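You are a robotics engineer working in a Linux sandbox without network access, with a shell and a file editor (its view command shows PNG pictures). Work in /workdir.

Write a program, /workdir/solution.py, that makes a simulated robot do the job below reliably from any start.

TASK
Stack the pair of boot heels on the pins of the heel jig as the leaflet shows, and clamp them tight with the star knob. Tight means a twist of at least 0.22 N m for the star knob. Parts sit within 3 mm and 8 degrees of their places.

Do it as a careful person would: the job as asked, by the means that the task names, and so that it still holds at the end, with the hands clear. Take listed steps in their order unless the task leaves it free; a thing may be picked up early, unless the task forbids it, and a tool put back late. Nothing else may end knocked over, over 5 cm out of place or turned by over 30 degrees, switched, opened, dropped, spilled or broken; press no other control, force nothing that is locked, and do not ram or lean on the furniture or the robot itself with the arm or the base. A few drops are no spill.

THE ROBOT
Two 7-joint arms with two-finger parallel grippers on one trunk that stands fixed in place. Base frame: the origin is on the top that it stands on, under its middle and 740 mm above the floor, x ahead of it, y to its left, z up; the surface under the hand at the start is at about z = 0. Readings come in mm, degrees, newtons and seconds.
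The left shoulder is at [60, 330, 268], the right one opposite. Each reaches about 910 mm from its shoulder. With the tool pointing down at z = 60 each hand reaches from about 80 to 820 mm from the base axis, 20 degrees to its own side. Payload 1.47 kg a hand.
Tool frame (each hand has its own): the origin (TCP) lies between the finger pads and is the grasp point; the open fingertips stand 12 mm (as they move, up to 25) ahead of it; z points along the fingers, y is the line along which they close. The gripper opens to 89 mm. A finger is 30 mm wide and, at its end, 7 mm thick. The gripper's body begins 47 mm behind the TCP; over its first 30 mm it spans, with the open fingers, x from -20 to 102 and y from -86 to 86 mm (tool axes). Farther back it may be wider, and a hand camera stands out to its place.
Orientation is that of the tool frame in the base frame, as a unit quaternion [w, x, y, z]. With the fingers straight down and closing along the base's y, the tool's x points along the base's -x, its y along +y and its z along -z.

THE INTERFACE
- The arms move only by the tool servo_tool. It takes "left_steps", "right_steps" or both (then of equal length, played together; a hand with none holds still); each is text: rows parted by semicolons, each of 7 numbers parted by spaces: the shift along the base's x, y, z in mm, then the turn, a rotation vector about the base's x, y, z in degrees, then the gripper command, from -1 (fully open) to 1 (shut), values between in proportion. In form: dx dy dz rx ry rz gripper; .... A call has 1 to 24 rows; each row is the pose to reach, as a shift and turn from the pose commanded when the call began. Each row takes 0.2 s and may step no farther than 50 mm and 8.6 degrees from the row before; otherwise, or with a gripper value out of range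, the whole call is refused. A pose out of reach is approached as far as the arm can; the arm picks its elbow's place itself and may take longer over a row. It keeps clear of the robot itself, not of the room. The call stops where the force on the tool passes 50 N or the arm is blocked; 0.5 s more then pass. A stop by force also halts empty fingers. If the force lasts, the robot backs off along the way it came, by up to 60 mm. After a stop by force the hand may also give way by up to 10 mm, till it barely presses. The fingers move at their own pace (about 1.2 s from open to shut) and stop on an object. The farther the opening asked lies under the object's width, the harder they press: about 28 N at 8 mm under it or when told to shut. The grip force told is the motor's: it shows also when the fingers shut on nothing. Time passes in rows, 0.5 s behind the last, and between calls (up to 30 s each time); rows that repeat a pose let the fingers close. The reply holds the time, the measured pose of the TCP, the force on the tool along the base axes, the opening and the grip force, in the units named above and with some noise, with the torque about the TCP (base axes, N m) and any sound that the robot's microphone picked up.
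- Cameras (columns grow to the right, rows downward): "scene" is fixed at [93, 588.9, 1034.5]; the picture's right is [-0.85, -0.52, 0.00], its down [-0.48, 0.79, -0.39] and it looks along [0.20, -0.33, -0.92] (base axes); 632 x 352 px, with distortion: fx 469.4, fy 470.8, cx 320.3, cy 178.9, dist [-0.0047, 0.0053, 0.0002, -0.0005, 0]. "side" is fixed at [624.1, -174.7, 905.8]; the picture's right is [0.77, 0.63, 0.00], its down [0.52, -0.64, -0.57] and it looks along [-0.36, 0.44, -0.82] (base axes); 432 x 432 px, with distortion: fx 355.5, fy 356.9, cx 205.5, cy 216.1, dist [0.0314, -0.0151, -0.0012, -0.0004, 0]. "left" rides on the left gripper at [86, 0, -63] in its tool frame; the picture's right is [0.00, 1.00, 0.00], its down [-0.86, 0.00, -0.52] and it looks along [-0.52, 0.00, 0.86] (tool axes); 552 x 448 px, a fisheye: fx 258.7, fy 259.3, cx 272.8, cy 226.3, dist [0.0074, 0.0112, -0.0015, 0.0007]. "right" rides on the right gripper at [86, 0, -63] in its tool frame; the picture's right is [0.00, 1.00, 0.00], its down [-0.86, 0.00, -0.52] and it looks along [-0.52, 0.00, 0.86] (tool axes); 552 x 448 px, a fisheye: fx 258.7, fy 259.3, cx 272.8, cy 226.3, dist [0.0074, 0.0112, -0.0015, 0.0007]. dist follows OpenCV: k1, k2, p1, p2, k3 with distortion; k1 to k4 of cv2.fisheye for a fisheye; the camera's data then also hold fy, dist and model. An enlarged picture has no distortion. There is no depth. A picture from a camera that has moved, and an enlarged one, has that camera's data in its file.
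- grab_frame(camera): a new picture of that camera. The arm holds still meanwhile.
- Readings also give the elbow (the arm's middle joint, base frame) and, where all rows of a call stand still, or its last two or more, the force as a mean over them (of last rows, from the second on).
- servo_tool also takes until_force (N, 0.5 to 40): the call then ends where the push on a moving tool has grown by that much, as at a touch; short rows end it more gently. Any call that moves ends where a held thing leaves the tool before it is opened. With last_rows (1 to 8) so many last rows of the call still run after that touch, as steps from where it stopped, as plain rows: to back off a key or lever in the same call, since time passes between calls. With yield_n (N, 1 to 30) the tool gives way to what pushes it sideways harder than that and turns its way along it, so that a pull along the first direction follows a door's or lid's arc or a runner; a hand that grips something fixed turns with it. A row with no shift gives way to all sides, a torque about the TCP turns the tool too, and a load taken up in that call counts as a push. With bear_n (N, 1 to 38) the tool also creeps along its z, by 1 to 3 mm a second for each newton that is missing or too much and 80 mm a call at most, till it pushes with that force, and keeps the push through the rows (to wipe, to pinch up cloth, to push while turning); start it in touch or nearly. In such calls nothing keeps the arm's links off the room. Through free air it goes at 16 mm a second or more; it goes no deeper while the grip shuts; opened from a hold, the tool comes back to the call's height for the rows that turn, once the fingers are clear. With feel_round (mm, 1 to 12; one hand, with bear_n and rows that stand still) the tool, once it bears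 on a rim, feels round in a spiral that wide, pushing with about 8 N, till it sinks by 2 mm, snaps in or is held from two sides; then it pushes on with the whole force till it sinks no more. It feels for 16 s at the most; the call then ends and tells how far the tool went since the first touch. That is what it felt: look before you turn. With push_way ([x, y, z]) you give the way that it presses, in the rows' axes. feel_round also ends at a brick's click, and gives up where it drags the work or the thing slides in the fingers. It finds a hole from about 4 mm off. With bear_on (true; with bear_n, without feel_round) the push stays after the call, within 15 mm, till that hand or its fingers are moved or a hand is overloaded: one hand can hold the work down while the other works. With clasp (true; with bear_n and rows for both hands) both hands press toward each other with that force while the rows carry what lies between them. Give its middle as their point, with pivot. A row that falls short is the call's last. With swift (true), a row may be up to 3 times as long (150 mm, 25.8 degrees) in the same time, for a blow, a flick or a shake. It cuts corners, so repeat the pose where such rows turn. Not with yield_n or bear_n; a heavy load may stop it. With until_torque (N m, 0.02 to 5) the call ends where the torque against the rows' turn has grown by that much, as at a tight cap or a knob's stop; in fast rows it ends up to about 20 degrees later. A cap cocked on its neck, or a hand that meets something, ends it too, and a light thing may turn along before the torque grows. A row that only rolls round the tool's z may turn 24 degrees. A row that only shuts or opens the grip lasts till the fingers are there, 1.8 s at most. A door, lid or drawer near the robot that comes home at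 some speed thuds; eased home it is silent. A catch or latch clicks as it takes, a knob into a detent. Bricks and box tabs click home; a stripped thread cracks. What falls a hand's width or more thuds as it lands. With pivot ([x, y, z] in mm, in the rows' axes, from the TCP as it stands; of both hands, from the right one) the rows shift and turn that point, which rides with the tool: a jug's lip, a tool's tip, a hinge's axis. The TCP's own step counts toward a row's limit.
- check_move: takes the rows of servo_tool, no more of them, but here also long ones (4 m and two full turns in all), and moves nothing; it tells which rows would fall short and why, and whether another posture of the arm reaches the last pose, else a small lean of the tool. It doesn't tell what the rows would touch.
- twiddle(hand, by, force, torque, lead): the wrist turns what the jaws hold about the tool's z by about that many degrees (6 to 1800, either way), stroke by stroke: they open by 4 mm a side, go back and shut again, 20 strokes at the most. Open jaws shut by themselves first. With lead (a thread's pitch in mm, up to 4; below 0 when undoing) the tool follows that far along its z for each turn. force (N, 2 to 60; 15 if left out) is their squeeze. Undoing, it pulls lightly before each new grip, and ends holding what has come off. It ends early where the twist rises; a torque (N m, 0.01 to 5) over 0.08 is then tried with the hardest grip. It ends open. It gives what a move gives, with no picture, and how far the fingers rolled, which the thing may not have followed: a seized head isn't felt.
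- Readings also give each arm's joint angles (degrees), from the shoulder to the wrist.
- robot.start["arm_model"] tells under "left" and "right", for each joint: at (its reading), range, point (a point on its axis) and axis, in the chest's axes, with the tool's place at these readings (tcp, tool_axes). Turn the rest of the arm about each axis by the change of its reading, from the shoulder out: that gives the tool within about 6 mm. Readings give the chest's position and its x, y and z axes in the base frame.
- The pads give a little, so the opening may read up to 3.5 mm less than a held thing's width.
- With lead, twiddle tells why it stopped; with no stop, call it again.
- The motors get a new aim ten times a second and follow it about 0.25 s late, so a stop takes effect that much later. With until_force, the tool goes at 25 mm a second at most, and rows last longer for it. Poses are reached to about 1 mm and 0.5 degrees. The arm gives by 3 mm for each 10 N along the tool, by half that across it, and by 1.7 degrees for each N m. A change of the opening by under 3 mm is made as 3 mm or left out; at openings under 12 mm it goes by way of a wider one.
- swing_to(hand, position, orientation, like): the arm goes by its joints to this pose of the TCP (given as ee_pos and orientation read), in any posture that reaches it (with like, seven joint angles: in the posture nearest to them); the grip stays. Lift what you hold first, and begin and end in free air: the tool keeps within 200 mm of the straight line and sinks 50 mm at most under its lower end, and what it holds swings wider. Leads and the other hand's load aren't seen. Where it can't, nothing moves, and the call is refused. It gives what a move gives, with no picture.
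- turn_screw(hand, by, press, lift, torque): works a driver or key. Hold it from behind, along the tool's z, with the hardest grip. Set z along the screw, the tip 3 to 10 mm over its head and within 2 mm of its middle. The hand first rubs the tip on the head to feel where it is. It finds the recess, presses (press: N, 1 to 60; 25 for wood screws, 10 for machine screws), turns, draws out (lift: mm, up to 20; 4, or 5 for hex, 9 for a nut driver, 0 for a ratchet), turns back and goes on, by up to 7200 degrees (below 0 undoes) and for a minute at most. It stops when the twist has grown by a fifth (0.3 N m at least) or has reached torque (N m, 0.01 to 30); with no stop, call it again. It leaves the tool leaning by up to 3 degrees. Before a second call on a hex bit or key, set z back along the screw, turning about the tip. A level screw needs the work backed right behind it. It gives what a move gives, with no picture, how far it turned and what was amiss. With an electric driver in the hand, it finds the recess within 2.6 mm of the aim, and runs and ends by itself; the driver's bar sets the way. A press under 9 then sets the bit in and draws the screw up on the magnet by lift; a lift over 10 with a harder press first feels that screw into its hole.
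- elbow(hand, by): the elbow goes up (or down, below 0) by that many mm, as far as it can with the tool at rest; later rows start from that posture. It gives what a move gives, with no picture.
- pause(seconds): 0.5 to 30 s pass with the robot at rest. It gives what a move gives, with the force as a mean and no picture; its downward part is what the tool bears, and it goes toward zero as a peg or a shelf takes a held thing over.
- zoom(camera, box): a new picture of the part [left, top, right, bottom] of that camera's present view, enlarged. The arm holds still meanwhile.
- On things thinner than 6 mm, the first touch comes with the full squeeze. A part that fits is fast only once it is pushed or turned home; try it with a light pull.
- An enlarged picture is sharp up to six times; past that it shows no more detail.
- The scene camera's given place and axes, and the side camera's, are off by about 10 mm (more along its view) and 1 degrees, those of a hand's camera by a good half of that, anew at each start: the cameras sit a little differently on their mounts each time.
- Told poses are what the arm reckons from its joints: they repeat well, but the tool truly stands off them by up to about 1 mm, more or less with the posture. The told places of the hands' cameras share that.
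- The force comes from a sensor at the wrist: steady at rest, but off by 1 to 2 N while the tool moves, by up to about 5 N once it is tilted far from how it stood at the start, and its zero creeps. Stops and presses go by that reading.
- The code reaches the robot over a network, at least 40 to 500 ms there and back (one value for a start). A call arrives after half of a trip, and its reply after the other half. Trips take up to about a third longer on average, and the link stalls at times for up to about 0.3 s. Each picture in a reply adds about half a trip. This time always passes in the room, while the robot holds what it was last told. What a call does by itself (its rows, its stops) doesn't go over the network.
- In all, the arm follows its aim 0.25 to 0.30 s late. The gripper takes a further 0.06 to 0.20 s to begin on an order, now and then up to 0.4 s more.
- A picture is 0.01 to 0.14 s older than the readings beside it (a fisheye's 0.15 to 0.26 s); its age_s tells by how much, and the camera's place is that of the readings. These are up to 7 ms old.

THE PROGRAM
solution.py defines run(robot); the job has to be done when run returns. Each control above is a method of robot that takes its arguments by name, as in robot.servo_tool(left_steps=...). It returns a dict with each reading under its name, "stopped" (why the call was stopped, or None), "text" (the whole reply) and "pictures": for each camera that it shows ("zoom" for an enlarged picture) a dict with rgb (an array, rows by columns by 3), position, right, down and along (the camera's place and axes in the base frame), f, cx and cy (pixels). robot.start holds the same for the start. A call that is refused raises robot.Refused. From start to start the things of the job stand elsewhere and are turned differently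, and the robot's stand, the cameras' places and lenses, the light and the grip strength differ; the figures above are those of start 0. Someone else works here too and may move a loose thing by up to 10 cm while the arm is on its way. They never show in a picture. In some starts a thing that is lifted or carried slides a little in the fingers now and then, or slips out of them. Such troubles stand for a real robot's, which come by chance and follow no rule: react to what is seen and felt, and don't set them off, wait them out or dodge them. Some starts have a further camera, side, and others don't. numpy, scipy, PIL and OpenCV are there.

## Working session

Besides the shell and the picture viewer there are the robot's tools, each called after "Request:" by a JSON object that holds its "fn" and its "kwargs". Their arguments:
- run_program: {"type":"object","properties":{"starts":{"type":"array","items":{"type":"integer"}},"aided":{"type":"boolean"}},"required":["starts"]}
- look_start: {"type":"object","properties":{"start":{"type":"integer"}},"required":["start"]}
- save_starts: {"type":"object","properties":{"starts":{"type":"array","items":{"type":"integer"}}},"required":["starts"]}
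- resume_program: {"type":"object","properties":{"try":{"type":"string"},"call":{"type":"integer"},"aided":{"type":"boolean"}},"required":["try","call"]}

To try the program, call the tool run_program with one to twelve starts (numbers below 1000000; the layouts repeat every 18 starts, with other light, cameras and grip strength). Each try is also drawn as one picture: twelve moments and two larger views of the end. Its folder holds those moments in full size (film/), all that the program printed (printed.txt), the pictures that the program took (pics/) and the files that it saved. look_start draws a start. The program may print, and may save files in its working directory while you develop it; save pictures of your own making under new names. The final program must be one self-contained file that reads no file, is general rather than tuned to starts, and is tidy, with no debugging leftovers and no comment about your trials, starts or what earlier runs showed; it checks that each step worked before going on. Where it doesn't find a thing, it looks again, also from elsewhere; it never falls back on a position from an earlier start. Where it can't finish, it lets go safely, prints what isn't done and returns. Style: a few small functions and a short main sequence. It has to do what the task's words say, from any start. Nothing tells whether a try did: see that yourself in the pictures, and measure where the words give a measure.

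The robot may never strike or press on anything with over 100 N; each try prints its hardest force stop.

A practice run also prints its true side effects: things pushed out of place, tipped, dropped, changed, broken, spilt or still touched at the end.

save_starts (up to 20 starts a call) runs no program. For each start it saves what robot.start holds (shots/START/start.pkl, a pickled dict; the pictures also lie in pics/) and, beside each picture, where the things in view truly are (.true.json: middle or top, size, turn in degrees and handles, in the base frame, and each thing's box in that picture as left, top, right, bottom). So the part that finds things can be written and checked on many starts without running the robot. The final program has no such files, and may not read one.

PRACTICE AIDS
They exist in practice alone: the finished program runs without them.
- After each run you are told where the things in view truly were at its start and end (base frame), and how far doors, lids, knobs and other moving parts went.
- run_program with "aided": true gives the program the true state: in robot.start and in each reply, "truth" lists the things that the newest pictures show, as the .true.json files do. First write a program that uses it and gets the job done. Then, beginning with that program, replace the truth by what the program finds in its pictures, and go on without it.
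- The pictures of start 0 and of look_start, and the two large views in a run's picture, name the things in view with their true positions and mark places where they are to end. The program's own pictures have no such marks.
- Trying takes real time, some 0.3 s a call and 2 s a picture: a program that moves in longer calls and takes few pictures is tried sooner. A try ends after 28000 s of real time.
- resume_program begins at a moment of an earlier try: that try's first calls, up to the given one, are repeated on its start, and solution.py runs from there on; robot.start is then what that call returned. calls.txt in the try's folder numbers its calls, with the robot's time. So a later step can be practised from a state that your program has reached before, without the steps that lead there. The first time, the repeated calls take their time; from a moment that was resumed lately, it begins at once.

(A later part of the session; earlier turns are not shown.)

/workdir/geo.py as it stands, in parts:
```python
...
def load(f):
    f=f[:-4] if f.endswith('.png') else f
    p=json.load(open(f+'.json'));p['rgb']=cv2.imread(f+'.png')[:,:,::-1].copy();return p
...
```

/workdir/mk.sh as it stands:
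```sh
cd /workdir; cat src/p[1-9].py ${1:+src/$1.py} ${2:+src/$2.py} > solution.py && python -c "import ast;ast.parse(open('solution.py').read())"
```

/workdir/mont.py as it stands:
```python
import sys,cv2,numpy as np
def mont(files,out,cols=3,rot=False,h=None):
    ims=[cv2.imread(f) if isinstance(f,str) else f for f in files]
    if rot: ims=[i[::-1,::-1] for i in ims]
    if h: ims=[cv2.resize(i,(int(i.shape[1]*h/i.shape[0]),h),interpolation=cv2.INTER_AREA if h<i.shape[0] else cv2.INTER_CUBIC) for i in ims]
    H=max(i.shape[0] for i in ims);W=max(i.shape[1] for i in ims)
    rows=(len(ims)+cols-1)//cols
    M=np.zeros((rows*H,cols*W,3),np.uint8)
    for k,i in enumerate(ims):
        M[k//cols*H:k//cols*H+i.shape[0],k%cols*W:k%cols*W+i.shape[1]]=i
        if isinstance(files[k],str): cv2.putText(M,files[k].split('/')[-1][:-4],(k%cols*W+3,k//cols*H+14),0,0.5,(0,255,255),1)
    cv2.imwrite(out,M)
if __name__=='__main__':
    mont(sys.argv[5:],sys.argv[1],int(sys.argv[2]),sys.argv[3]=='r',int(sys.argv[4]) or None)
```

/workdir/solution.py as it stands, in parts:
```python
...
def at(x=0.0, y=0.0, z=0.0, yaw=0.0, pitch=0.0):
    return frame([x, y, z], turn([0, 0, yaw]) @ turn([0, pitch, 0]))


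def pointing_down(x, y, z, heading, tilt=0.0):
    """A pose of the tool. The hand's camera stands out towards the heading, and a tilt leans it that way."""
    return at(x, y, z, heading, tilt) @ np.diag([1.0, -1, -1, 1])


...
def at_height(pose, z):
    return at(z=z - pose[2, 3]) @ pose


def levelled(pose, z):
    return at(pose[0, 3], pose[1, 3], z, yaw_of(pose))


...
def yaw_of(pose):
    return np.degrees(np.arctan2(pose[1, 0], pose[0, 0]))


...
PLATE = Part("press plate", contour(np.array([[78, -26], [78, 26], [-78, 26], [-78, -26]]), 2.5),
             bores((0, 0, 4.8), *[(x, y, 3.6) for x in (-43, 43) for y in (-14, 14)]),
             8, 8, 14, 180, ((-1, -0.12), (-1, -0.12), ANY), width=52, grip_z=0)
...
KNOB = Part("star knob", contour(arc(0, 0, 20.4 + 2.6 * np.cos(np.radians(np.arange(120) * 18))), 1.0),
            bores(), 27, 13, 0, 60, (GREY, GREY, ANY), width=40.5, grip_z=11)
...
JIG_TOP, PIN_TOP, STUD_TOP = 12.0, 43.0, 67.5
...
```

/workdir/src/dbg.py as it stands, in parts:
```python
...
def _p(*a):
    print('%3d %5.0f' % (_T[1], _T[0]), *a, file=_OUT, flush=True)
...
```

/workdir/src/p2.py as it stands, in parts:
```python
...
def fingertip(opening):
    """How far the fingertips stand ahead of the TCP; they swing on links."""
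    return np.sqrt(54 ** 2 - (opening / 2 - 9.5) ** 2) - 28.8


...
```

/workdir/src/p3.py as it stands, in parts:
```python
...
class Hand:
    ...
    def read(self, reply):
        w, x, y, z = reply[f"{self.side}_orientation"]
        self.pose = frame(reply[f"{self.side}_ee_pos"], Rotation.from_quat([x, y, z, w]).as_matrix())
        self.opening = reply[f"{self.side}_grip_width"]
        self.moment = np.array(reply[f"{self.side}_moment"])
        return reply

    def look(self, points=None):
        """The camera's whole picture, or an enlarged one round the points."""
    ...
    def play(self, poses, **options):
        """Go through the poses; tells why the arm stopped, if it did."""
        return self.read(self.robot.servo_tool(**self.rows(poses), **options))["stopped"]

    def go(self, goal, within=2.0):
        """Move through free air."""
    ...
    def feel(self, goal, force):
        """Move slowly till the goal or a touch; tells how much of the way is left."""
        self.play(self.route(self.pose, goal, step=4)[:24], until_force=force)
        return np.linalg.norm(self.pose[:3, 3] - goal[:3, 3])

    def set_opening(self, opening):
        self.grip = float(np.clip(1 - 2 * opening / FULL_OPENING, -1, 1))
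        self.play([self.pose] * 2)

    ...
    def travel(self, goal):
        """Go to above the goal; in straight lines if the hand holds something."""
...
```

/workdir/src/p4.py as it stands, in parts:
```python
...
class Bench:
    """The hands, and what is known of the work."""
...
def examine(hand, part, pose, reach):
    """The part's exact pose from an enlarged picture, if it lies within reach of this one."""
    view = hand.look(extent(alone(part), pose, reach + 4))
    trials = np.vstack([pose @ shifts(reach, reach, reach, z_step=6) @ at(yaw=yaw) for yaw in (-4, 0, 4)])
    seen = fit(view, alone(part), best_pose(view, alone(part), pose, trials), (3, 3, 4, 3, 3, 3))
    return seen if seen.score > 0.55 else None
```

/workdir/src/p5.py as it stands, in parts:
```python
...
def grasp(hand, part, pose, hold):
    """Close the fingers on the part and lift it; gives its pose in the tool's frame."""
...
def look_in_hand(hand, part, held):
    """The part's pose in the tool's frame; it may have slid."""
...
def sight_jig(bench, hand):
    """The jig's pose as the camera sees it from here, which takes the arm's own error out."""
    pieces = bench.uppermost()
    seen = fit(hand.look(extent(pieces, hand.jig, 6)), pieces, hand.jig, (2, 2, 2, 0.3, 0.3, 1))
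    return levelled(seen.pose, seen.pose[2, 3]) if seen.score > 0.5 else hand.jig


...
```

View /workdir/runs/014_start4/film.png

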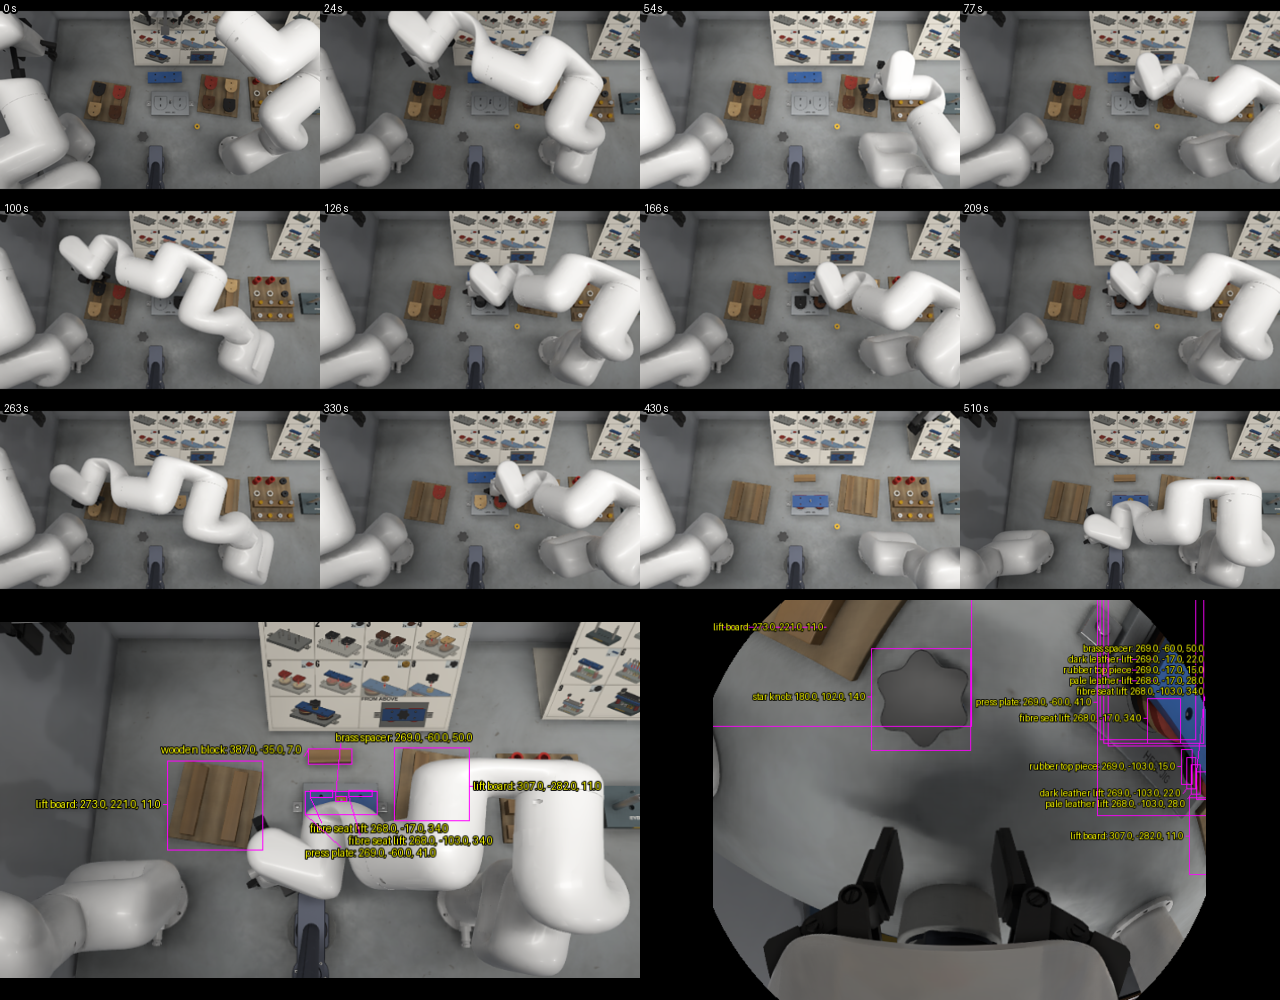

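```bash
cd /workdir/runs/014_start4 && python ../../mont.py ../../v/a.png 3 n 480 fit_113.jpg fit_224.jpg fit_239.jpg fit_269.jpg fit_273.jpg fit_315.jpg fit_318.jpg fit_327.jpg fit_333.jpg
```

```text
(no output)
```

View /workdir/v/a.png

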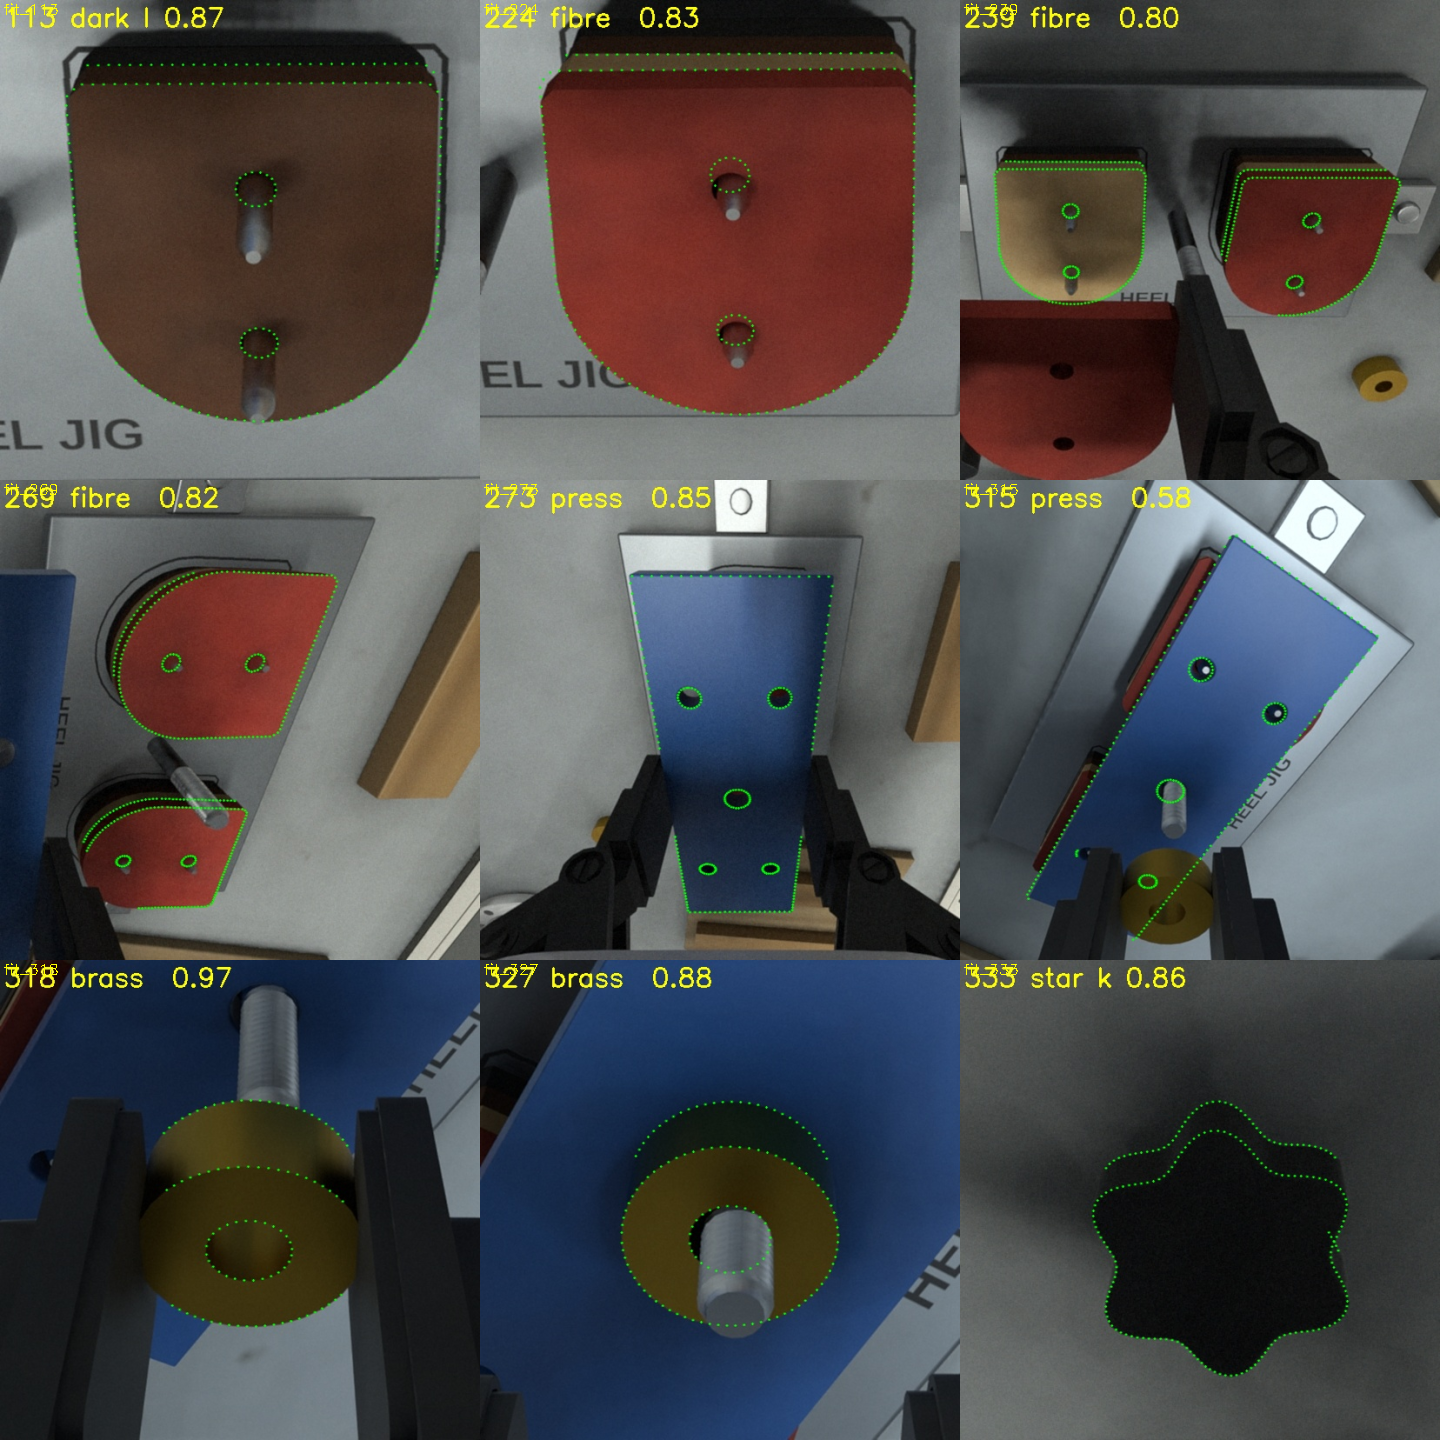

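```bash
cd /workdir && ls shots/4 && cat > src/knobx.py <<'E'


def _resume(robot, n):
    start = pickle.load(open(f'/workdir/shots/{n}/start.pkl', 'rb'))
    now = robot.pause(seconds=0.5)
    class R:
        def __getattr__(s, k): return start if k == 'start' else getattr(robot, k)
    bench = Bench(R())
    for h in bench.hands: h.read(now)
    return bench
def _show(h, tag):
    r = h.last
    _p(tag, 'pos', h.pose[:3, 3], 'yaw %.1f' % yaw_of(h.pose), 'w', h.opening, 'F', np.array(r[h.side + '_ft_force']), 'M', h.moment, 'j7', r[h.side + '_joint angles'][6])
def _run(robot):
    bench = _resume(robot, 4)
    h = bench.hands[0]
    h.mount[:] = [4.55, 3.96, -11.04, 0, 0.38, -0.16]
    bench.jig = h.jig = at(267.22, -59.53, 0, -0.1)
    h.fence = 367
    bench.placed = [(PLATE, at(0, 0, 37, 90))]
    h.set_opening(55)
    pose = at(180, 102, 0, 27)
    hold = pointing_down(0, 0, 11, -60) @ at(z=-fingertip(40.5))
    h.travel(pose @ hold)
    pose = examine(h, KNOB, pose, 12).pose
    held = grasp(h, KNOB, levelled(pose, 0), hold)
    seat = at(0, 0, STUD_TOP, 60)
    h.travel(h.jig @ seat @ np.linalg.inv(held))
    jig = sight_jig(bench, h)
    h.go(jig @ at(z=12) @ seat @ np.linalg.inv(held))
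    seen = look_in_hand(h, KNOB, held)
    _p('held', held[:3, 3], seen[:3, 3], 'jig', jig[:3, 3])
    h.go(jig @ at(z=3) @ seat @ np.linalg.inv(seen), within=0.3)
    h.feel(jig @ at(z=-8) @ seat @ np.linalg.inv(seen), force=5)
    _show(h, 'touch'); _p(h.last['text'])
    h.look()
E
sh mk.sh dbg knobx
```

```text
pics
start.pkl
```

Request:
{"fn": "resume_program", "kwargs": {"try": "runs/014_start4", "call": 337}}

```text
start 4: the program ran to its end; ended at 548 s after 27 calls; force stops 0; side effects: heel knob is still touched; picture: runs/015_start4/film.png
truly, at the start (base frame, mm): rubber top piece middle [326.0, 260.0, 25.0], turned -101.0 degrees; rubber top piece middle [256.0, -321.0, 25.0], turned -96.0 degrees; dark leather lift middle [221.0, 182.0, 24.0], turned -95.0 degrees; dark leather lift middle [269.0, -230.0, 24.0], turned -99.0 degrees; pale leather lift middle [234.0, 273.0, 24.0], turned -98.0 degrees; pale leather lift middle [346.0, -335.0, 24.0], turned -99.0 degrees; fibre seat lift middle [312.0, 169.0, 24.0], turned -98.0 degrees; fibre seat lift middle [360.0, -244.0, 24.0], turned -102.0 degrees; press plate middle [387.0, -35.0, 18.0], turned -88.0 degrees; brass spacer middle [164.0, -178.0, 5.0], turned -57.0 degrees; star knob middle [117.0, 58.0, 14.0], turned 27.0 degrees; heel leaflet middle [549.0, -103.0, 133.0], turned -90.0 degrees; wooden block middle [387.0, -35.0, 7.0], turned -88.0 degrees; lift board middle [273.0, 221.0, 11.0], turned -98.0 degrees
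truly, at the end (base frame, mm): rubber top piece middle [269.0, -17.0, 15.0], turned -90.0 degrees; rubber top piece middle [269.0, -103.0, 15.0], turned -90.0 degrees; dark leather lift middle [269.0, -17.0, 22.0], turned -90.0 degrees; dark leather lift middle [269.0, -103.0, 22.0], turned -90.0 degrees; pale leather lift middle [268.0, -17.0, 28.0], turned -90.0 degrees; pale leather lift middle [268.0, -103.0, 28.0], turned -90.0 degrees; fibre seat lift middle [268.0, -17.0, 34.0], turned -90.0 degrees; fibre seat lift middle [268.0, -103.0, 34.0], turned -90.0 degrees; press plate middle [269.0, -60.0, 41.0], turned -90.0 degrees; brass spacer middle [269.0, -60.0, 50.0], turned -44.0 degrees; star knob middle [270.0, -60.0, 81.0], turned 60.0 degrees; wooden block middle [387.0, -35.0, 7.0], turned -88.0 degrees; lift board middle [307.0, -282.0, 11.0], turned -99.0 degrees; heel leaflet middle [549.0, -103.0, 133.0], turned -90.0 degrees; lift board middle [273.0, 221.0, 11.0], turned -98.0 degrees; hook punch middle [265.0, -452.0, 31.0], turned 90.0 degrees
```

```bash
cd /workdir/runs/015_start4 && cut -c1-260 dbg.txt; tail -3 calls.txt; ls pics | tail -3; python ../../mont.py ../../v/a.png 3 n 480 fit_*.jpg pics/$(ls pics | grep png | tail -1)
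```

```text
  6   518   exam 0.90 [179.17 102.11  -0.75] [-0.69  0.47 -0.75 -1.7   0.76  0.26]
  9   522   exam 0.89 [179.35 102.9   -1.06] [ 0.52  0.62 -1.06 -0.97  0.09 -0.18]
 13   529   feel left [ 0.01 -0.58  0.78] F [ 0.2 -0.3  0.4]
 14   531   grasp w 40.4
 18   536   jig 0.78 [ 0.61  0.58 -1.37  0.    0.    0.3 ]
 21   540   inhand 0.94 [ 0.2   1.18 -1.57 -0.21  0.37 -0.33] w 40.4
 21   540 held [-0.16  0.   35.9 ] [-1.08 -0.76 37.48] jig [267.83 -58.96  -1.37]
 26   548     stopped: stopped in row 3 (right hand): the force on the tool changed by as much as was asked; the commanded pose now lies on the row's line, as far along as t
 26   548   feel left [-0.02 -0.1   8.  ] F [-0.2  0.   0.8]
 26   548 touch pos [269.  -60.2 103.6] yaw 0.3 w 40.4 F [-0.2  0.   0.8] M [0.05 0.01 0.01] j7 55.2
 26   548 time_s: 547.5
left_ee_pos: [360.1, 330.0, 520.1]
left_orientation: [0.001, 1.0, 0.024, 0.0]
left_ft_force: [-0.1, 0.3, -0.2]
left_moment: [-0.03, -0.01, -0.01]
left_grip_width: 30.4
left_grasp_force: 0.1
left_joint angles: [-2.9, -21.7, 1.8, 88.3, 0.8, 113.4, 1.8]
left_elbow: [0.9, 325.0, 560.0]
right_ee_pos: [269.0, -60.2, 103.6]
right_orientation: [-0.007, 1.0, 0.003, -0.002]
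right_ft_force: [-0.2, 0.0, 0.8]
right_moment: [0.05, 0.01, 0.01]
right_grip_width: 40.4
right_grasp_force: 28.1
right_joint angles: [67.6, -13.3, -16.2, 153.4, -4.9, 39.0, 55.2]
right_elbow: [66.9, -352.9, 565.1]
right joints allow a turn about the tool's z of: [130.0, -270.0]
chest position: [-0.1, 0.0, 267.9]
chest axes: [[1.0, 0.0, 0.0], [0.0, 1.0, 0.0], [0.0, 0.0, 1.0]]
stopped in row 3 (right hand): the force on the tool changed by as much as was asked; the commanded pose now lies on the row's line, as far along as the tool got
362 546.0 s servo_tool
363 547.5 s servo_tool
364 547.9 s grab_frame
406_zoom.png
412_right.json
412_right.png
```

View /workdir/v/a.png

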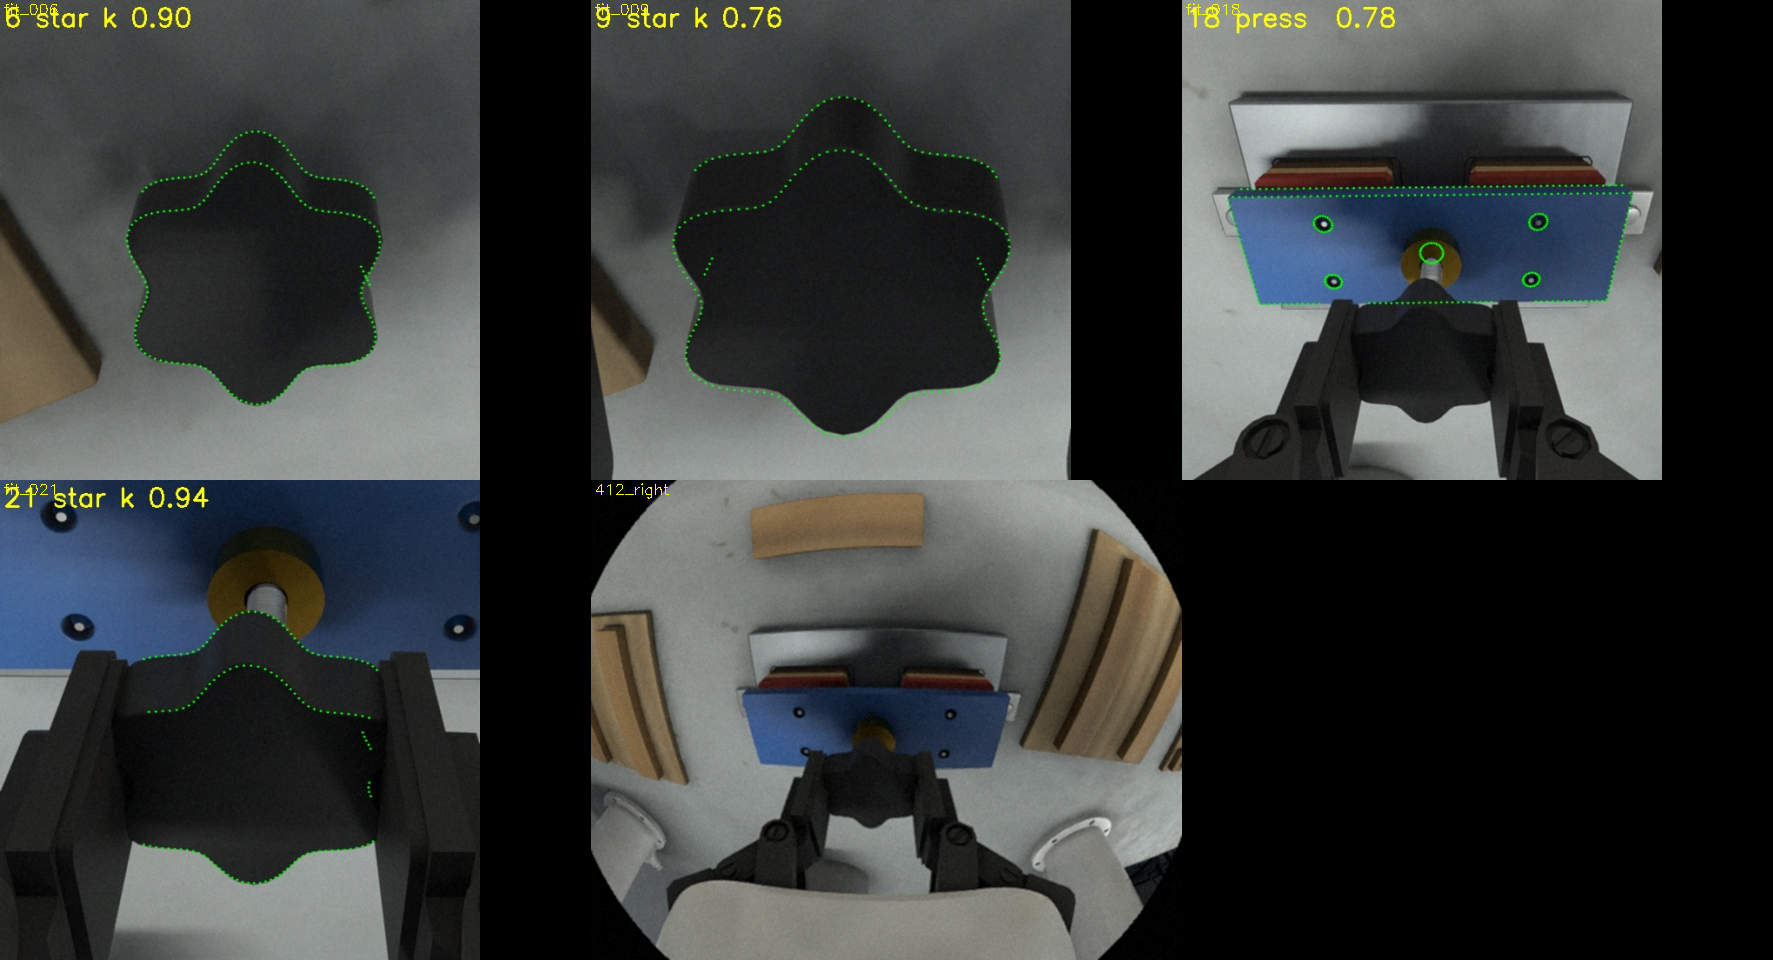

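```bash
cd /workdir && python - <<'E'
s=open('src/knobx.py').read()
s=s[:s.index('    h.set_opening(55)')]
open('src/resume.py','w').write(s)
open('src/knobx.py','w').write(s+'''    h.grip = 1
    _show(h, 'start')
    def said(): _p('      ', [l for l in h.last['text'].split('\\n') if not l.startswith(('left_', 'right_', 'chest', 'time'))])
    def spin(a, n, **k):
        h.play([h.pose @ at(yaw=a * (i + 1) / n) for i in range(n)], **k); _show(h, 'spin %d' % a); said()
    spin(-200, 10)
    spin(0, 4, bear_n=5)
    for _ in range(5): spin(60, 4, bear_n=5)
    h.feel(at(z=3) @ h.pose, force=5); _show(h, 'pull')
    h.look()
''')
E
sh mk.sh dbg knobx
```

```text
(no output)
```

Request:
{"fn": "resume_program", "kwargs": {"try": "runs/015_start4", "call": 364}}

```text
start 4: the program ran to its end; ended at 565 s after 10 calls; force stops 0; side effects: heel knob is still touched; picture: runs/016_start4/film.png
truly, at the start (base frame, mm): rubber top piece middle [326.0, 260.0, 25.0], turned -101.0 degrees; rubber top piece middle [256.0, -321.0, 25.0], turned -96.0 degrees; dark leather lift middle [221.0, 182.0, 24.0], turned -95.0 degrees; dark leather lift middle [269.0, -230.0, 24.0], turned -99.0 degrees; pale leather lift middle [234.0, 273.0, 24.0], turned -98.0 degrees; pale leather lift middle [346.0, -335.0, 24.0], turned -99.0 degrees; fibre seat lift middle [312.0, 169.0, 24.0], turned -98.0 degrees; fibre seat lift middle [360.0, -244.0, 24.0], turned -102.0 degrees; press plate middle [387.0, -35.0, 18.0], turned -88.0 degrees; brass spacer middle [164.0, -178.0, 5.0], turned -57.0 degrees; star knob middle [117.0, 58.0, 14.0], turned 27.0 degrees; heel leaflet middle [549.0, -103.0, 133.0], turned -90.0 degrees; wooden block middle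 [387.0, -35.0, 7.0], turned -88.0 degrees; lift board middle [273.0, 221.0, 11.0], turned -98.0 degrees
truly, at the end (base frame, mm): rubber top piece middle [269.0, -17.0, 15.0], turned -90.0 degrees; rubber top piece middle [269.0, -103.0, 15.0], turned -90.0 degrees; dark leather lift middle [269.0, -17.0, 22.0], turned -90.0 degrees; dark leather lift middle [269.0, -103.0, 22.0], turned -90.0 degrees; pale leather lift middle [268.0, -17.0, 28.0], turned -90.0 degrees; pale leather lift middle [268.0, -103.0, 28.0], turned -90.0 degrees; fibre seat lift middle [268.0, -17.0, 34.0], turned -90.0 degrees; fibre seat lift middle [268.0, -103.0, 34.0], turned -90.0 degrees; press plate middle [269.0, -60.0, 41.0], turned -90.0 degrees; brass spacer middle [269.0, -60.0, 50.0], turned -44.0 degrees; star knob middle [268.0, -60.0, 75.0], turned -40.0 degrees; wooden block middle [387.0, -35.0, 7.0], turned -88.0 degrees; lift board middle [307.0, -282.0, 11.0], turned -99.0 degrees; heel leaflet middle [549.0, -103.0, 133.0], turned -90.0 degrees; lift board middle [273.0, 221.0, 11.0], turned -98.0 degrees; hook punch middle [265.0, -452.0, 31.0], turned 90.0 degrees
```

```bash
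cd /workdir/runs/016_start4 && cut -c1-330 dbg.txt
```

```text
  1   550 start pos [269.  -60.3 103.4] yaw 0.3 w 40.4 F [-0.3 -0.1  0.5] M [0.05 0.   0.02] j7 55.2
  2   552 spin -200 pos [268.1 -60.5 103.6] yaw -160.1 w 40.4 F [ 0.  -0.2 -0.3] M [0.05 0.02 0.01] j7 -134.5
  2   552        ["right joints allow a turn about the tool's z of: [330.0, -70.0]"]
  3   554 spin 0 pos [268.3 -60.2  97.7] yaw -160.1 w 40.4 F [-2.  -2.3  6.1] M [-0.23 -0.05  0.  ] j7 -134.9
  3   554        ["right joints allow a turn about the tool's z of: [320.0, -70.0]"]
  4   556 spin 60 pos [268.1 -60.6  97.5] yaw 140.0 w 40.4 F [-1.6 -1.4  3.5] M [ 0.02 -0.03  0.04] j7 -78.9
  4   556        ["right joints allow a turn about the tool's z of: [260.0, -130.0]"]
  5   558 spin 60 pos [267.6 -60.8  97.5] yaw 80.2 w 40.4 F [-4.1 -4.2  7.1] M [-0.03 -0.01  0.03] j7 -21.8
  5   558        ["right joints allow a turn about the tool's z of: [200.0, -190.0]"]
  6   560 spin 60 pos [267.3 -60.5  97.3] yaw 20.2 w 40.4 F [-2.9  0.2  2.8] M [-0.17  0.06  0.03] j7 35.9
  6   560        ["right joints allow a turn about the tool's z of: [140.0, -250.0]"]
  7   561 spin 60 pos [267.5 -59.7  97. ] yaw -40.0 w 40.4 F [-4.9 -2.8  8.3] M [-0.14  0.27  0.05] j7 93.8
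  7   561        ["right joints allow a turn about the tool's z of: [80.0, -310.0]"]
  8   563 spin 60 pos [268.  -59.6  96.8] yaw -99.8 w 40.4 F [-4.9  0.3  5.3] M [0.22 0.25 0.05] j7 151.4
  8   563        ["right joints allow a turn about the tool's z of: [20.0, -360.0]"]
  9   564   feel left [ 0.  0. -3.] F [-2.3  3.3 -2. ]
  9   564 pull pos [268.  -59.6  96.8] yaw -99.8 w 40.4 F [-2.3  3.3 -2. ] M [0.26 0.24 0.03] j7 151.5
```

```bash
cd /workdir && cp src/resume.py src/knobx.py && cat >> src/knobx.py <<'E'
    h.grip = 1
    _show(h, 'start')
    def said(): _p('      ', [l for l in h.last['text'].split('\n') if not l.startswith(('left_', 'right_', 'chest', 'time'))])
    def spin(a, n, **k):
        h.play([h.pose @ at(yaw=a * (i + 1) / n) for i in range(n)], **k); _show(h, 'spin %d' % a); said()
    for k in range(4):
        r = h.read(robot.twiddle(hand='right', by=720, lead=1.25, torque=0.35)); _show(h, 'twiddle'); said()
        if k == 0: _p(list(r.keys()))
    h.look()
E
sh mk.sh dbg knobx; tail -3 runs/016_start4/calls.txt
```

```text
372 562.9 s servo_tool
373 564.1 s servo_tool
374 564.5 s grab_frame
```

Request:
{"fn": "resume_program", "kwargs": {"try": "runs/016_start4", "call": 373}}

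```text
start 4: the program ran to its end; ended at 740 s after 6 calls; force stops 0; side effects: none; picture: runs/017_start4/film.png
truly, at the start (base frame, mm): rubber top piece middle [326.0, 260.0, 25.0], turned -101.0 degrees; rubber top piece middle [256.0, -321.0, 25.0], turned -96.0 degrees; dark leather lift middle [221.0, 182.0, 24.0], turned -95.0 degrees; dark leather lift middle [269.0, -230.0, 24.0], turned -99.0 degrees; pale leather lift middle [234.0, 273.0, 24.0], turned -98.0 degrees; pale leather lift middle [346.0, -335.0, 24.0], turned -99.0 degrees; fibre seat lift middle [312.0, 169.0, 24.0], turned -98.0 degrees; fibre seat lift middle [360.0, -244.0, 24.0], turned -102.0 degrees; press plate middle [387.0, -35.0, 18.0], turned -88.0 degrees; brass spacer middle [164.0, -178.0, 5.0], turned -57.0 degrees; star knob middle [117.0, 58.0, 14.0], turned 27.0 degrees; heel leaflet middle [549.0, -103.0, 133.0], turned -90.0 degrees; wooden block middle [387.0, -35.0, 7.0], turned -88.0 degrees; lift board middle [273.0, 221.0, 11.0], turned -98.0 degrees
truly, at the end (base frame, mm): rubber top piece middle [269.0, -17.0, 16.0], turned -90.0 degrees; rubber top piece middle [269.0, -103.0, 15.0], turned -90.0 degrees; dark leather lift middle [269.0, -17.0, 22.0], turned -90.0 degrees; dark leather lift middle [269.0, -103.0, 22.0], turned -90.0 degrees; pale leather lift middle [268.0, -17.0, 28.0], turned -90.0 degrees; pale leather lift middle [268.0, -103.0, 28.0], turned -90.0 degrees; fibre seat lift middle [268.0, -17.0, 34.0], turned -90.0 degrees; fibre seat lift middle [268.0, -103.0, 34.0], turned -90.0 degrees; press plate middle [269.0, -60.0, 41.0], turned -90.0 degrees; brass spacer middle [269.0, -60.0, 50.0],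 turned -44.0 degrees; star knob middle [268.0, -60.0, 68.0], turned -162.0 degrees; wooden block middle [387.0, -35.0, 7.0], turned -88.0 degrees; lift board middle [307.0, -282.0, 11.0], turned -99.0 degrees; heel leaflet middle [549.0, -103.0, 133.0], turned -90.0 degrees; lift board middle [273.0, 221.0, 11.0], turned -98.0 degrees; hook punch middle [265.0, -452.0, 31.0], turned 90.0 degrees
```

```bash
cd /workdir/runs/017_start4 && cut -c1-700 dbg.txt
```

```text
  1   566 start pos [267.8 -59.8  96.3] yaw -99.9 w 40.4 F [-2.3  3.6 -2. ] M [0.06 0.27 0.03] j7 151.6
  2   621 twiddle pos [268.5 -60.2  94.1] yaw -100.4 w 60.0 F [-0.2  0.   0. ] M [0.02 0.   0.01] j7 145.2
  2   621        ['fingers rolled: 720.0', 'strokes: 5']
  2   621 ['stopped', 'text', 'time_s', 'left_ee_pos', 'left_orientation', 'left_ft_force', 'left_mean force', 'left_moment', 'left_grip_width', 'left_grasp_force', 'left_joint angles', 'left_elbow', 'right_ee_pos', 'right_orientation', 'right_ft_force', 'right_mean force', 'right_moment', 'right_grip_width', 'right_grasp_force', 'right_joint angles', 'right_elbow', 'chest position', 'chest axes', 'fingers rolled', 'strokes', 'pictures']
  3   676 twiddle pos [268.7 -59.5  91.4] yaw -101.2 w 60.0 F [-0.5  0.2  0. ] M [-0.01 -0.04  0.  ] j7 136.3
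  3   676        ['fingers rolled: 720.0', 'strokes: 5']
  4   726     stopped: the twist at the wrist rose to the torque asked for
  4   726 twiddle pos [267.7 -59.9  91. ] yaw 21.0 w 60.0 F [-0.3  0.   0. ] M [ 0.01 -0.01  0.01] j7 23.9
  4   726        ['fingers rolled: 462.0', 'strokes: 5', 'stopped: the twist at the wrist rose to the torque asked for']
  5   739     stopped: the twist at the wrist rose to the torque asked for
  5   739 twiddle pos [267.7 -60.   91. ] yaw 19.0 w 60.4 F [-0.3 -0.1  0.1] M [ 0.05 -0.02  0.01] j7 25.6
  5   739        ['fingers rolled: 0.0', 'strokes: 2', 'stopped: the twist at the wrist rose to the torque asked for']
```

```bash
cd /workdir && cp src/resume.py src/knobx.py && cat >> src/knobx.py <<'E'
    h.grip = -0.35
    seen = examine(h, KNOB, at(267.5, -59.5, 55, 18), 3)
    h.go(at_height(at(*h.pose[:2, 3], 0) @ pointing_down(0, 0, 0, yaw_of(seen.pose)), h.pose[2, 3]))
    h.set_opening(0)
    _show(h, 'start')
    def spin(a, n, **k):
        h.play([h.pose @ at(yaw=a * min(1, (i + 1) / n)) for i in range(n + 2)], **k); _show(h, 'spin %d' % a)
    for _ in range(10): spin(1.5, 1)
    for _ in range(5): spin(-1.5, 1)
    for _ in range(12): spin(-4, 1)
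E
sh mk.sh dbg knobx; tail -2 runs/017_start4/calls.txt
```

```text
378 739.4 s twiddle
379 739.8 s grab_frame
```

Request:
{"fn": "resume_program", "kwargs": {"try": "runs/017_start4", "call": 378}}

```text
start 4: the program ran to its end; ended at 789 s after 32 calls; force stops 0; side effects: heel knob is still touched; picture: runs/018_start4/film.png
truly, at the start (base frame, mm): rubber top piece middle [326.0, 260.0, 25.0], turned -101.0 degrees; rubber top piece middle [256.0, -321.0, 25.0], turned -96.0 degrees; dark leather lift middle [221.0, 182.0, 24.0], turned -95.0 degrees; dark leather lift middle [269.0, -230.0, 24.0], turned -99.0 degrees; pale leather lift middle [234.0, 273.0, 24.0], turned -98.0 degrees; pale leather lift middle [346.0, -335.0, 24.0], turned -99.0 degrees; fibre seat lift middle [312.0, 169.0, 24.0], turned -98.0 degrees; fibre seat lift middle [360.0, -244.0, 24.0], turned -102.0 degrees; press plate middle [387.0, -35.0, 18.0], turned -88.0 degrees; brass spacer middle [164.0, -178.0, 5.0], turned -57.0 degrees; star knob middle [117.0, 58.0, 14.0], turned 27.0 degrees; heel leaflet middle [549.0, -103.0, 133.0], turned -90.0 degrees; wooden block middle [387.0, -35.0, 7.0], turned -88.0 degrees; lift board middle [273.0, 221.0, 11.0], turned -98.0 degrees
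truly, at the end (base frame, mm): rubber top piece middle [269.0, -17.0, 16.0], turned -90.0 degrees; rubber top piece middle [269.0, -103.0, 15.0], turned -90.0 degrees; dark leather lift middle [269.0, -17.0, 22.0], turned -90.0 degrees; dark leather lift middle [269.0, -103.0, 22.0], turned -90.0 degrees; pale leather lift middle [268.0, -17.0, 28.0], turned -90.0 degrees; pale leather lift middle [268.0, -103.0, 28.0], turned -90.0 degrees; fibre seat lift middle [268.0, -17.0, 34.0], turned -90.0 degrees; fibre seat lift middle [268.0, -103.0, 34.0], turned -90.0 degrees; press plate middle [269.0, -60.0, 41.0], turned -90.0 degrees; brass spacer middle [269.0, -60.0, 50.0], turned -44.0 degrees; star knob middle [268.0, -60.0, 68.0], turned -122.0 degrees; wooden block middle [387.0, -35.0, 7.0], turned -88.0 degrees; lift board middle [307.0, -282.0, 11.0], turned -99.0 degrees; heel leaflet middle [549.0, -103.0, 133.0], turned -90.0 degrees; lift board middle [273.0, 221.0, 11.0], turned -98.0 degrees; hook punch middle [265.0, -452.0, 31.0], turned 90.0 degrees
```

```bash
cd /workdir/runs/018_start4 && cut -c1-200 dbg.txt
```

```text
  3   742   exam 0.85 [267.53 -59.11  54.29] [ 0.15  0.36 -0.71  0.07 -1.55 -0.23]
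  5   747 start pos [267.7 -60.2  91. ] yaw 17.9 w 40.4 F [-0.3  0.   0.3] M [0.03 0.   0.05] j7 24.8
  6   748 spin 1 pos [267.7 -60.2  91. ] yaw 17.1 w 40.4 F [ 0.1 -0.8  0.4] M [0.02 0.03 0.5 ] j7 25.5
  7   750 spin 1 pos [267.7 -60.2  91. ] yaw 15.6 w 40.4 F [-0.1 -0.8  0.3] M [0.08 0.12 0.51] j7 27.0
  8   751 spin 1 pos [267.8 -60.2  91. ] yaw 14.2 w 40.4 F [2.4 2.4 0.1] M [-0.05  0.35  0.39] j7 28.3
  9   753 spin 1 pos [267.8 -60.2  91. ] yaw 12.4 w 40.4 F [0.5 1.5 0.6] M [-0.09  0.15  0.32] j7 30.0
 10   754 spin 1 pos [267.8 -60.2  91. ] yaw 11.1 w 40.4 F [-2.5 -3.6  3.9] M [ 0.   -0.24  0.32] j7 31.2
 11   756 spin 1 pos [267.8 -60.2  91. ] yaw 9.8 w 40.4 F [ 0.6 -1.   0.1] M [ 0.21 -0.01  0.34] j7 32.5
 12   758 spin 1 pos [267.8 -60.2  91. ] yaw 8.3 w 40.4 F [-1.7 -4.2  3.6] M [ 0.36 -0.23  0.37] j7 34.0
 13   759 spin 1 pos [267.8 -60.2  90.9] yaw 6.7 w 40.4 F [-2.7 -5.3  5.8] M [ 0.19 -0.25  0.46] j7 35.4
 14   761 spin 1 pos [267.8 -60.2  90.9] yaw 5.3 w 40.4 F [0.9 0.2 0.1] M [-0.17  0.02  0.43] j7 36.7
 15   762 spin 1 pos [267.8 -60.2  90.9] yaw 3.6 w 40.8 F [ 1.5 -0.1  0.1] M [0.44 0.   0.39] j7 38.4
 16   764 spin -1 pos [267.8 -60.2  90.9] yaw 3.9 w 40.4 F [1.2 3.2 0.1] M [-0.19  0.27 -0.04] j7 38.0
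 17   765 spin -1 pos [267.7 -60.2  90.9] yaw 4.9 w 40.4 F [-0.9 -0.6  1.3] M [ 0.12 -0.15 -0.59] j7 37.3
 18   767 spin -1 pos [267.7 -60.2  90.9] yaw 6.4 w 40.4 F [1.1 0.4 0.2] M [ 0.22  0.19 -0.62] j7 35.8
 19   768 spin -1 pos [267.7 -60.3  90.9] yaw 7.9 w 40.4 F [0.7 1.4 0.3] M [-0.16  0.1  -0.61] j7 34.4
 20   770 spin -1 pos [267.7 -60.3  90.9] yaw 9.4 w 40.4 F [-1.   0.   1.3] M [ 0.18  0.19 -0.25] j7 32.9
 21   772 spin -4 pos [267.7 -60.3  90.9] yaw 13.7 w 40.4 F [-1.8 -1.5  2.6] M [ 0.14  0.12 -0.26] j7 28.7
 22   773 spin -4 pos [267.7 -60.3  90.9] yaw 17.5 w 40.4 F [1.7 0.7 0. ] M [ 0.31  0.26 -0.45] j7 25.1
 23   775 spin -4 pos [267.7 -60.3  90.9] yaw 21.7 w 40.4 F [1.4 1.9 0.4] M [ 0.03  0.14 -0.41] j7 21.1
 24   776 spin -4 pos [267.7 -60.3  90.9] yaw 25.7 w 40.4 F [-1.9 -1.8  3.5] M [ 0.   -0.34 -0.22] j7 17.3
 25   778 spin -4 pos [267.7 -60.3  90.9] yaw 30.0 w 40.4 F [1.5 1.  0.4] M [-0.11  0.14 -0.18] j7 13.2
 26   779 spin -4 pos [267.7 -60.3  90.9] yaw 34.0 w 40.4 F [-3.6 -2.5  4.7] M [ 0.07 -0.25  0.03] j7 9.4
 27   781 spin -4 pos [267.7 -60.3  90.9] yaw 37.9 w 40.4 F [3.2 1.4 0.1] M [ 0.03  0.18 -0.24] j7 5.6
 28   782 spin -4 pos [267.7 -60.3  90.9] yaw 42.2 w 40.4 F [1.1 2.3 0.2] M [-0.22  0.16 -0.01] j7 1.5
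 29   784 spin -4 pos [267.7 -60.2  90.9] yaw 46.4 w 40.4 F [1.3 0.9 0.1] M [ 0.12  0.24 -0.14] j7 -2.4
 30   786 spin -4 pos [267.7 -60.3  91. ] yaw 50.2 w 40.4 F [0.6 1.7 0.4] M [-0.02  0.19  0.05] j7 -6.2
 31   787 spin -4 pos [267.7 -60.2  91. ] yaw 54.3 w 40.4 F [ 0.  -2.4  2.8] M [ 0.14 -0.05 -0.07] j7 -10.0
 32   789 spin -4 pos [267.7 -60.3  91. ] yaw 58.0 w 40.4 F [1.4 2.8 0.1] M [-0.06  0.22 -0.05] j7 -13.6
```

```bash
cd /workdir && cp src/resume.py src/knobx.py && cat >> src/knobx.py <<'E'
    h.grip = 1
    _show(h, 'start')
    def said(): _p('      ', [l for l in h.last['text'].split('\n') if not l.startswith(('left_', 'right_', 'chest', 'time'))])
    h.go(at(z=3) @ h.pose); h.go(at(1, 1) @ h.pose, within=0.3); h.feel(at(z=-12) @ h.pose, 5); _show(h, 'touch')
    h.play([h.pose] * 2, bear_n=8, feel_round=4); _show(h, 'round'); said()
    for k in range(3):
        r = h.read(robot.twiddle(hand='right', by=1800, lead=1.25, torque=0.4)); _show(h, 'twiddle'); said()
        if r['stopped']: break
    h.go(at(z=30) @ h.pose)
    examine(h, KNOB, at(267.5, -59.5, 55, yaw_of(h.pose)), 3)
E
sh mk.sh dbg knobx
```

```text
(no output)
```

Request:
{"fn": "resume_program", "kwargs": {"try": "runs/015_start4", "call": 364}}

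```text
start 4: the program ran to its end; ended at 738 s after 11 calls; force stops 0; side effects: none; picture: runs/019_start4/film.png
truly, at the start (base frame, mm): rubber top piece middle [326.0, 260.0, 25.0], turned -101.0 degrees; rubber top piece middle [256.0, -321.0, 25.0], turned -96.0 degrees; dark leather lift middle [221.0, 182.0, 24.0], turned -95.0 degrees; dark leather lift middle [269.0, -230.0, 24.0], turned -99.0 degrees; pale leather lift middle [234.0, 273.0, 24.0], turned -98.0 degrees; pale leather lift middle [346.0, -335.0, 24.0], turned -99.0 degrees; fibre seat lift middle [312.0, 169.0, 24.0], turned -98.0 degrees; fibre seat lift middle [360.0, -244.0, 24.0], turned -102.0 degrees; press plate middle [387.0, -35.0, 18.0], turned -88.0 degrees; brass spacer middle [164.0, -178.0, 5.0], turned -57.0 degrees; star knob middle [117.0, 58.0, 14.0], turned 27.0 degrees; heel leaflet middle [549.0, -103.0, 133.0], turned -90.0 degrees; wooden block middle [387.0, -35.0, 7.0], turned -88.0 degrees; lift board middle [273.0, 221.0, 11.0], turned -98.0 degrees
truly, at the end (base frame, mm): rubber top piece middle [269.0, -17.0, 16.0], turned -90.0 degrees; rubber top piece middle [269.0, -103.0, 15.0], turned -90.0 degrees; dark leather lift middle [269.0, -17.0, 22.0], turned -90.0 degrees; dark leather lift middle [269.0, -103.0, 22.0], turned -90.0 degrees; pale leather lift middle [268.0, -17.0, 28.0], turned -90.0 degrees; pale leather lift middle [268.0, -103.0, 28.0], turned -90.0 degrees; fibre seat lift middle [268.0, -17.0, 34.0], turned -90.0 degrees; fibre seat lift middle [268.0, -103.0, 34.0], turned -90.0 degrees; press plate middle [269.0, -60.0, 41.0], turned -90.0 degrees; brass spacer middle [269.0, -60.0, 50.0],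 turned -44.0 degrees; star knob middle [268.0, -60.0, 68.0], turned -2.0 degrees; wooden block middle [387.0, -35.0, 7.0], turned -88.0 degrees; lift board middle [307.0, -282.0, 11.0], turned -99.0 degrees; heel leaflet middle [549.0, -103.0, 133.0], turned -90.0 degrees; lift board middle [273.0, 221.0, 11.0], turned -98.0 degrees; hook punch middle [265.0, -452.0, 31.0], turned 90.0 degrees
```

```bash
cd /workdir/runs/019_start4 && cut -c1-600 dbg.txt
```

```text
  1   550 start pos [269.  -60.4 103.5] yaw 0.5 w 40.4 F [-0.3 -0.1  0.5] M [0.05 0.   0.02] j7 55.2
  4   554     stopped: stopped in row 3 (right hand): the force on the tool changed by as much as was asked; the commanded pose now lies on the row's line, as far along as t
  4   554   feel left [-0.3  0.2  9.2] F [-0.4 -0.6  0.5]
  4   554 touch pos [269.  -58.9 103.3] yaw 0.5 w 40.4 F [-0.4 -0.6  0.5] M [0.06 0.02 0.01] j7 55.1
  5   562     stopped: stopped in row 2 (right hand): it sank and bears again, or is held from two sides; the commanded pose is now the measured one
  5   562 round pos [267.2 -60.3  98.2] yaw 0.2 w 40.4 F [ 0.4 -0.2  0.5] M [0.08 0.01 0.01] j7 55.8
  5   562        ["right joints allow a turn about the tool's z of: [120.0, -270.0]", 'the right tool went since the first touch: [-2.5, -1.8, -5.4]', 'stopped in row 2 (right hand): it sank and bears again, or is held from two sides; the commanded pose is now the measured one']
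  6   630 twiddle pos [267.3 -60.   94.8] yaw -100.5 w 59.2 F [-0.3  0.  -0.1] M [0. 0. 0.] j7 143.2
  6   630        ['fingers rolled: 1000.0', 'strokes: 7']
  7   698 twiddle pos [268.4 -59.3  92. ] yaw -151.5 w 60.0 F [-0.2  0.2  0.4] M [-0.01 -0.01 -0.01] j7 175.6
  7   698        ['fingers rolled: 950.0', 'strokes: 6']
  8   734     stopped: the twist at the wrist rose to the torque asked for
  8   734 twiddle pos [267.7 -60.5  91.6] yaw -1.3 w 60.4 F [0.  0.1 0.2] M [-0.02  0.02  0.01] j7 43.6
  8   734        ['fingers rolled: 257.0', 'strokes: 4', 'stopped: the twist at the wrist rose to the torque asked for']
 11   737   exam 0.85 [267.22 -59.59  53.42] [-0.28 -0.1  -1.58 -0.82 -1.06 -0.47]
```

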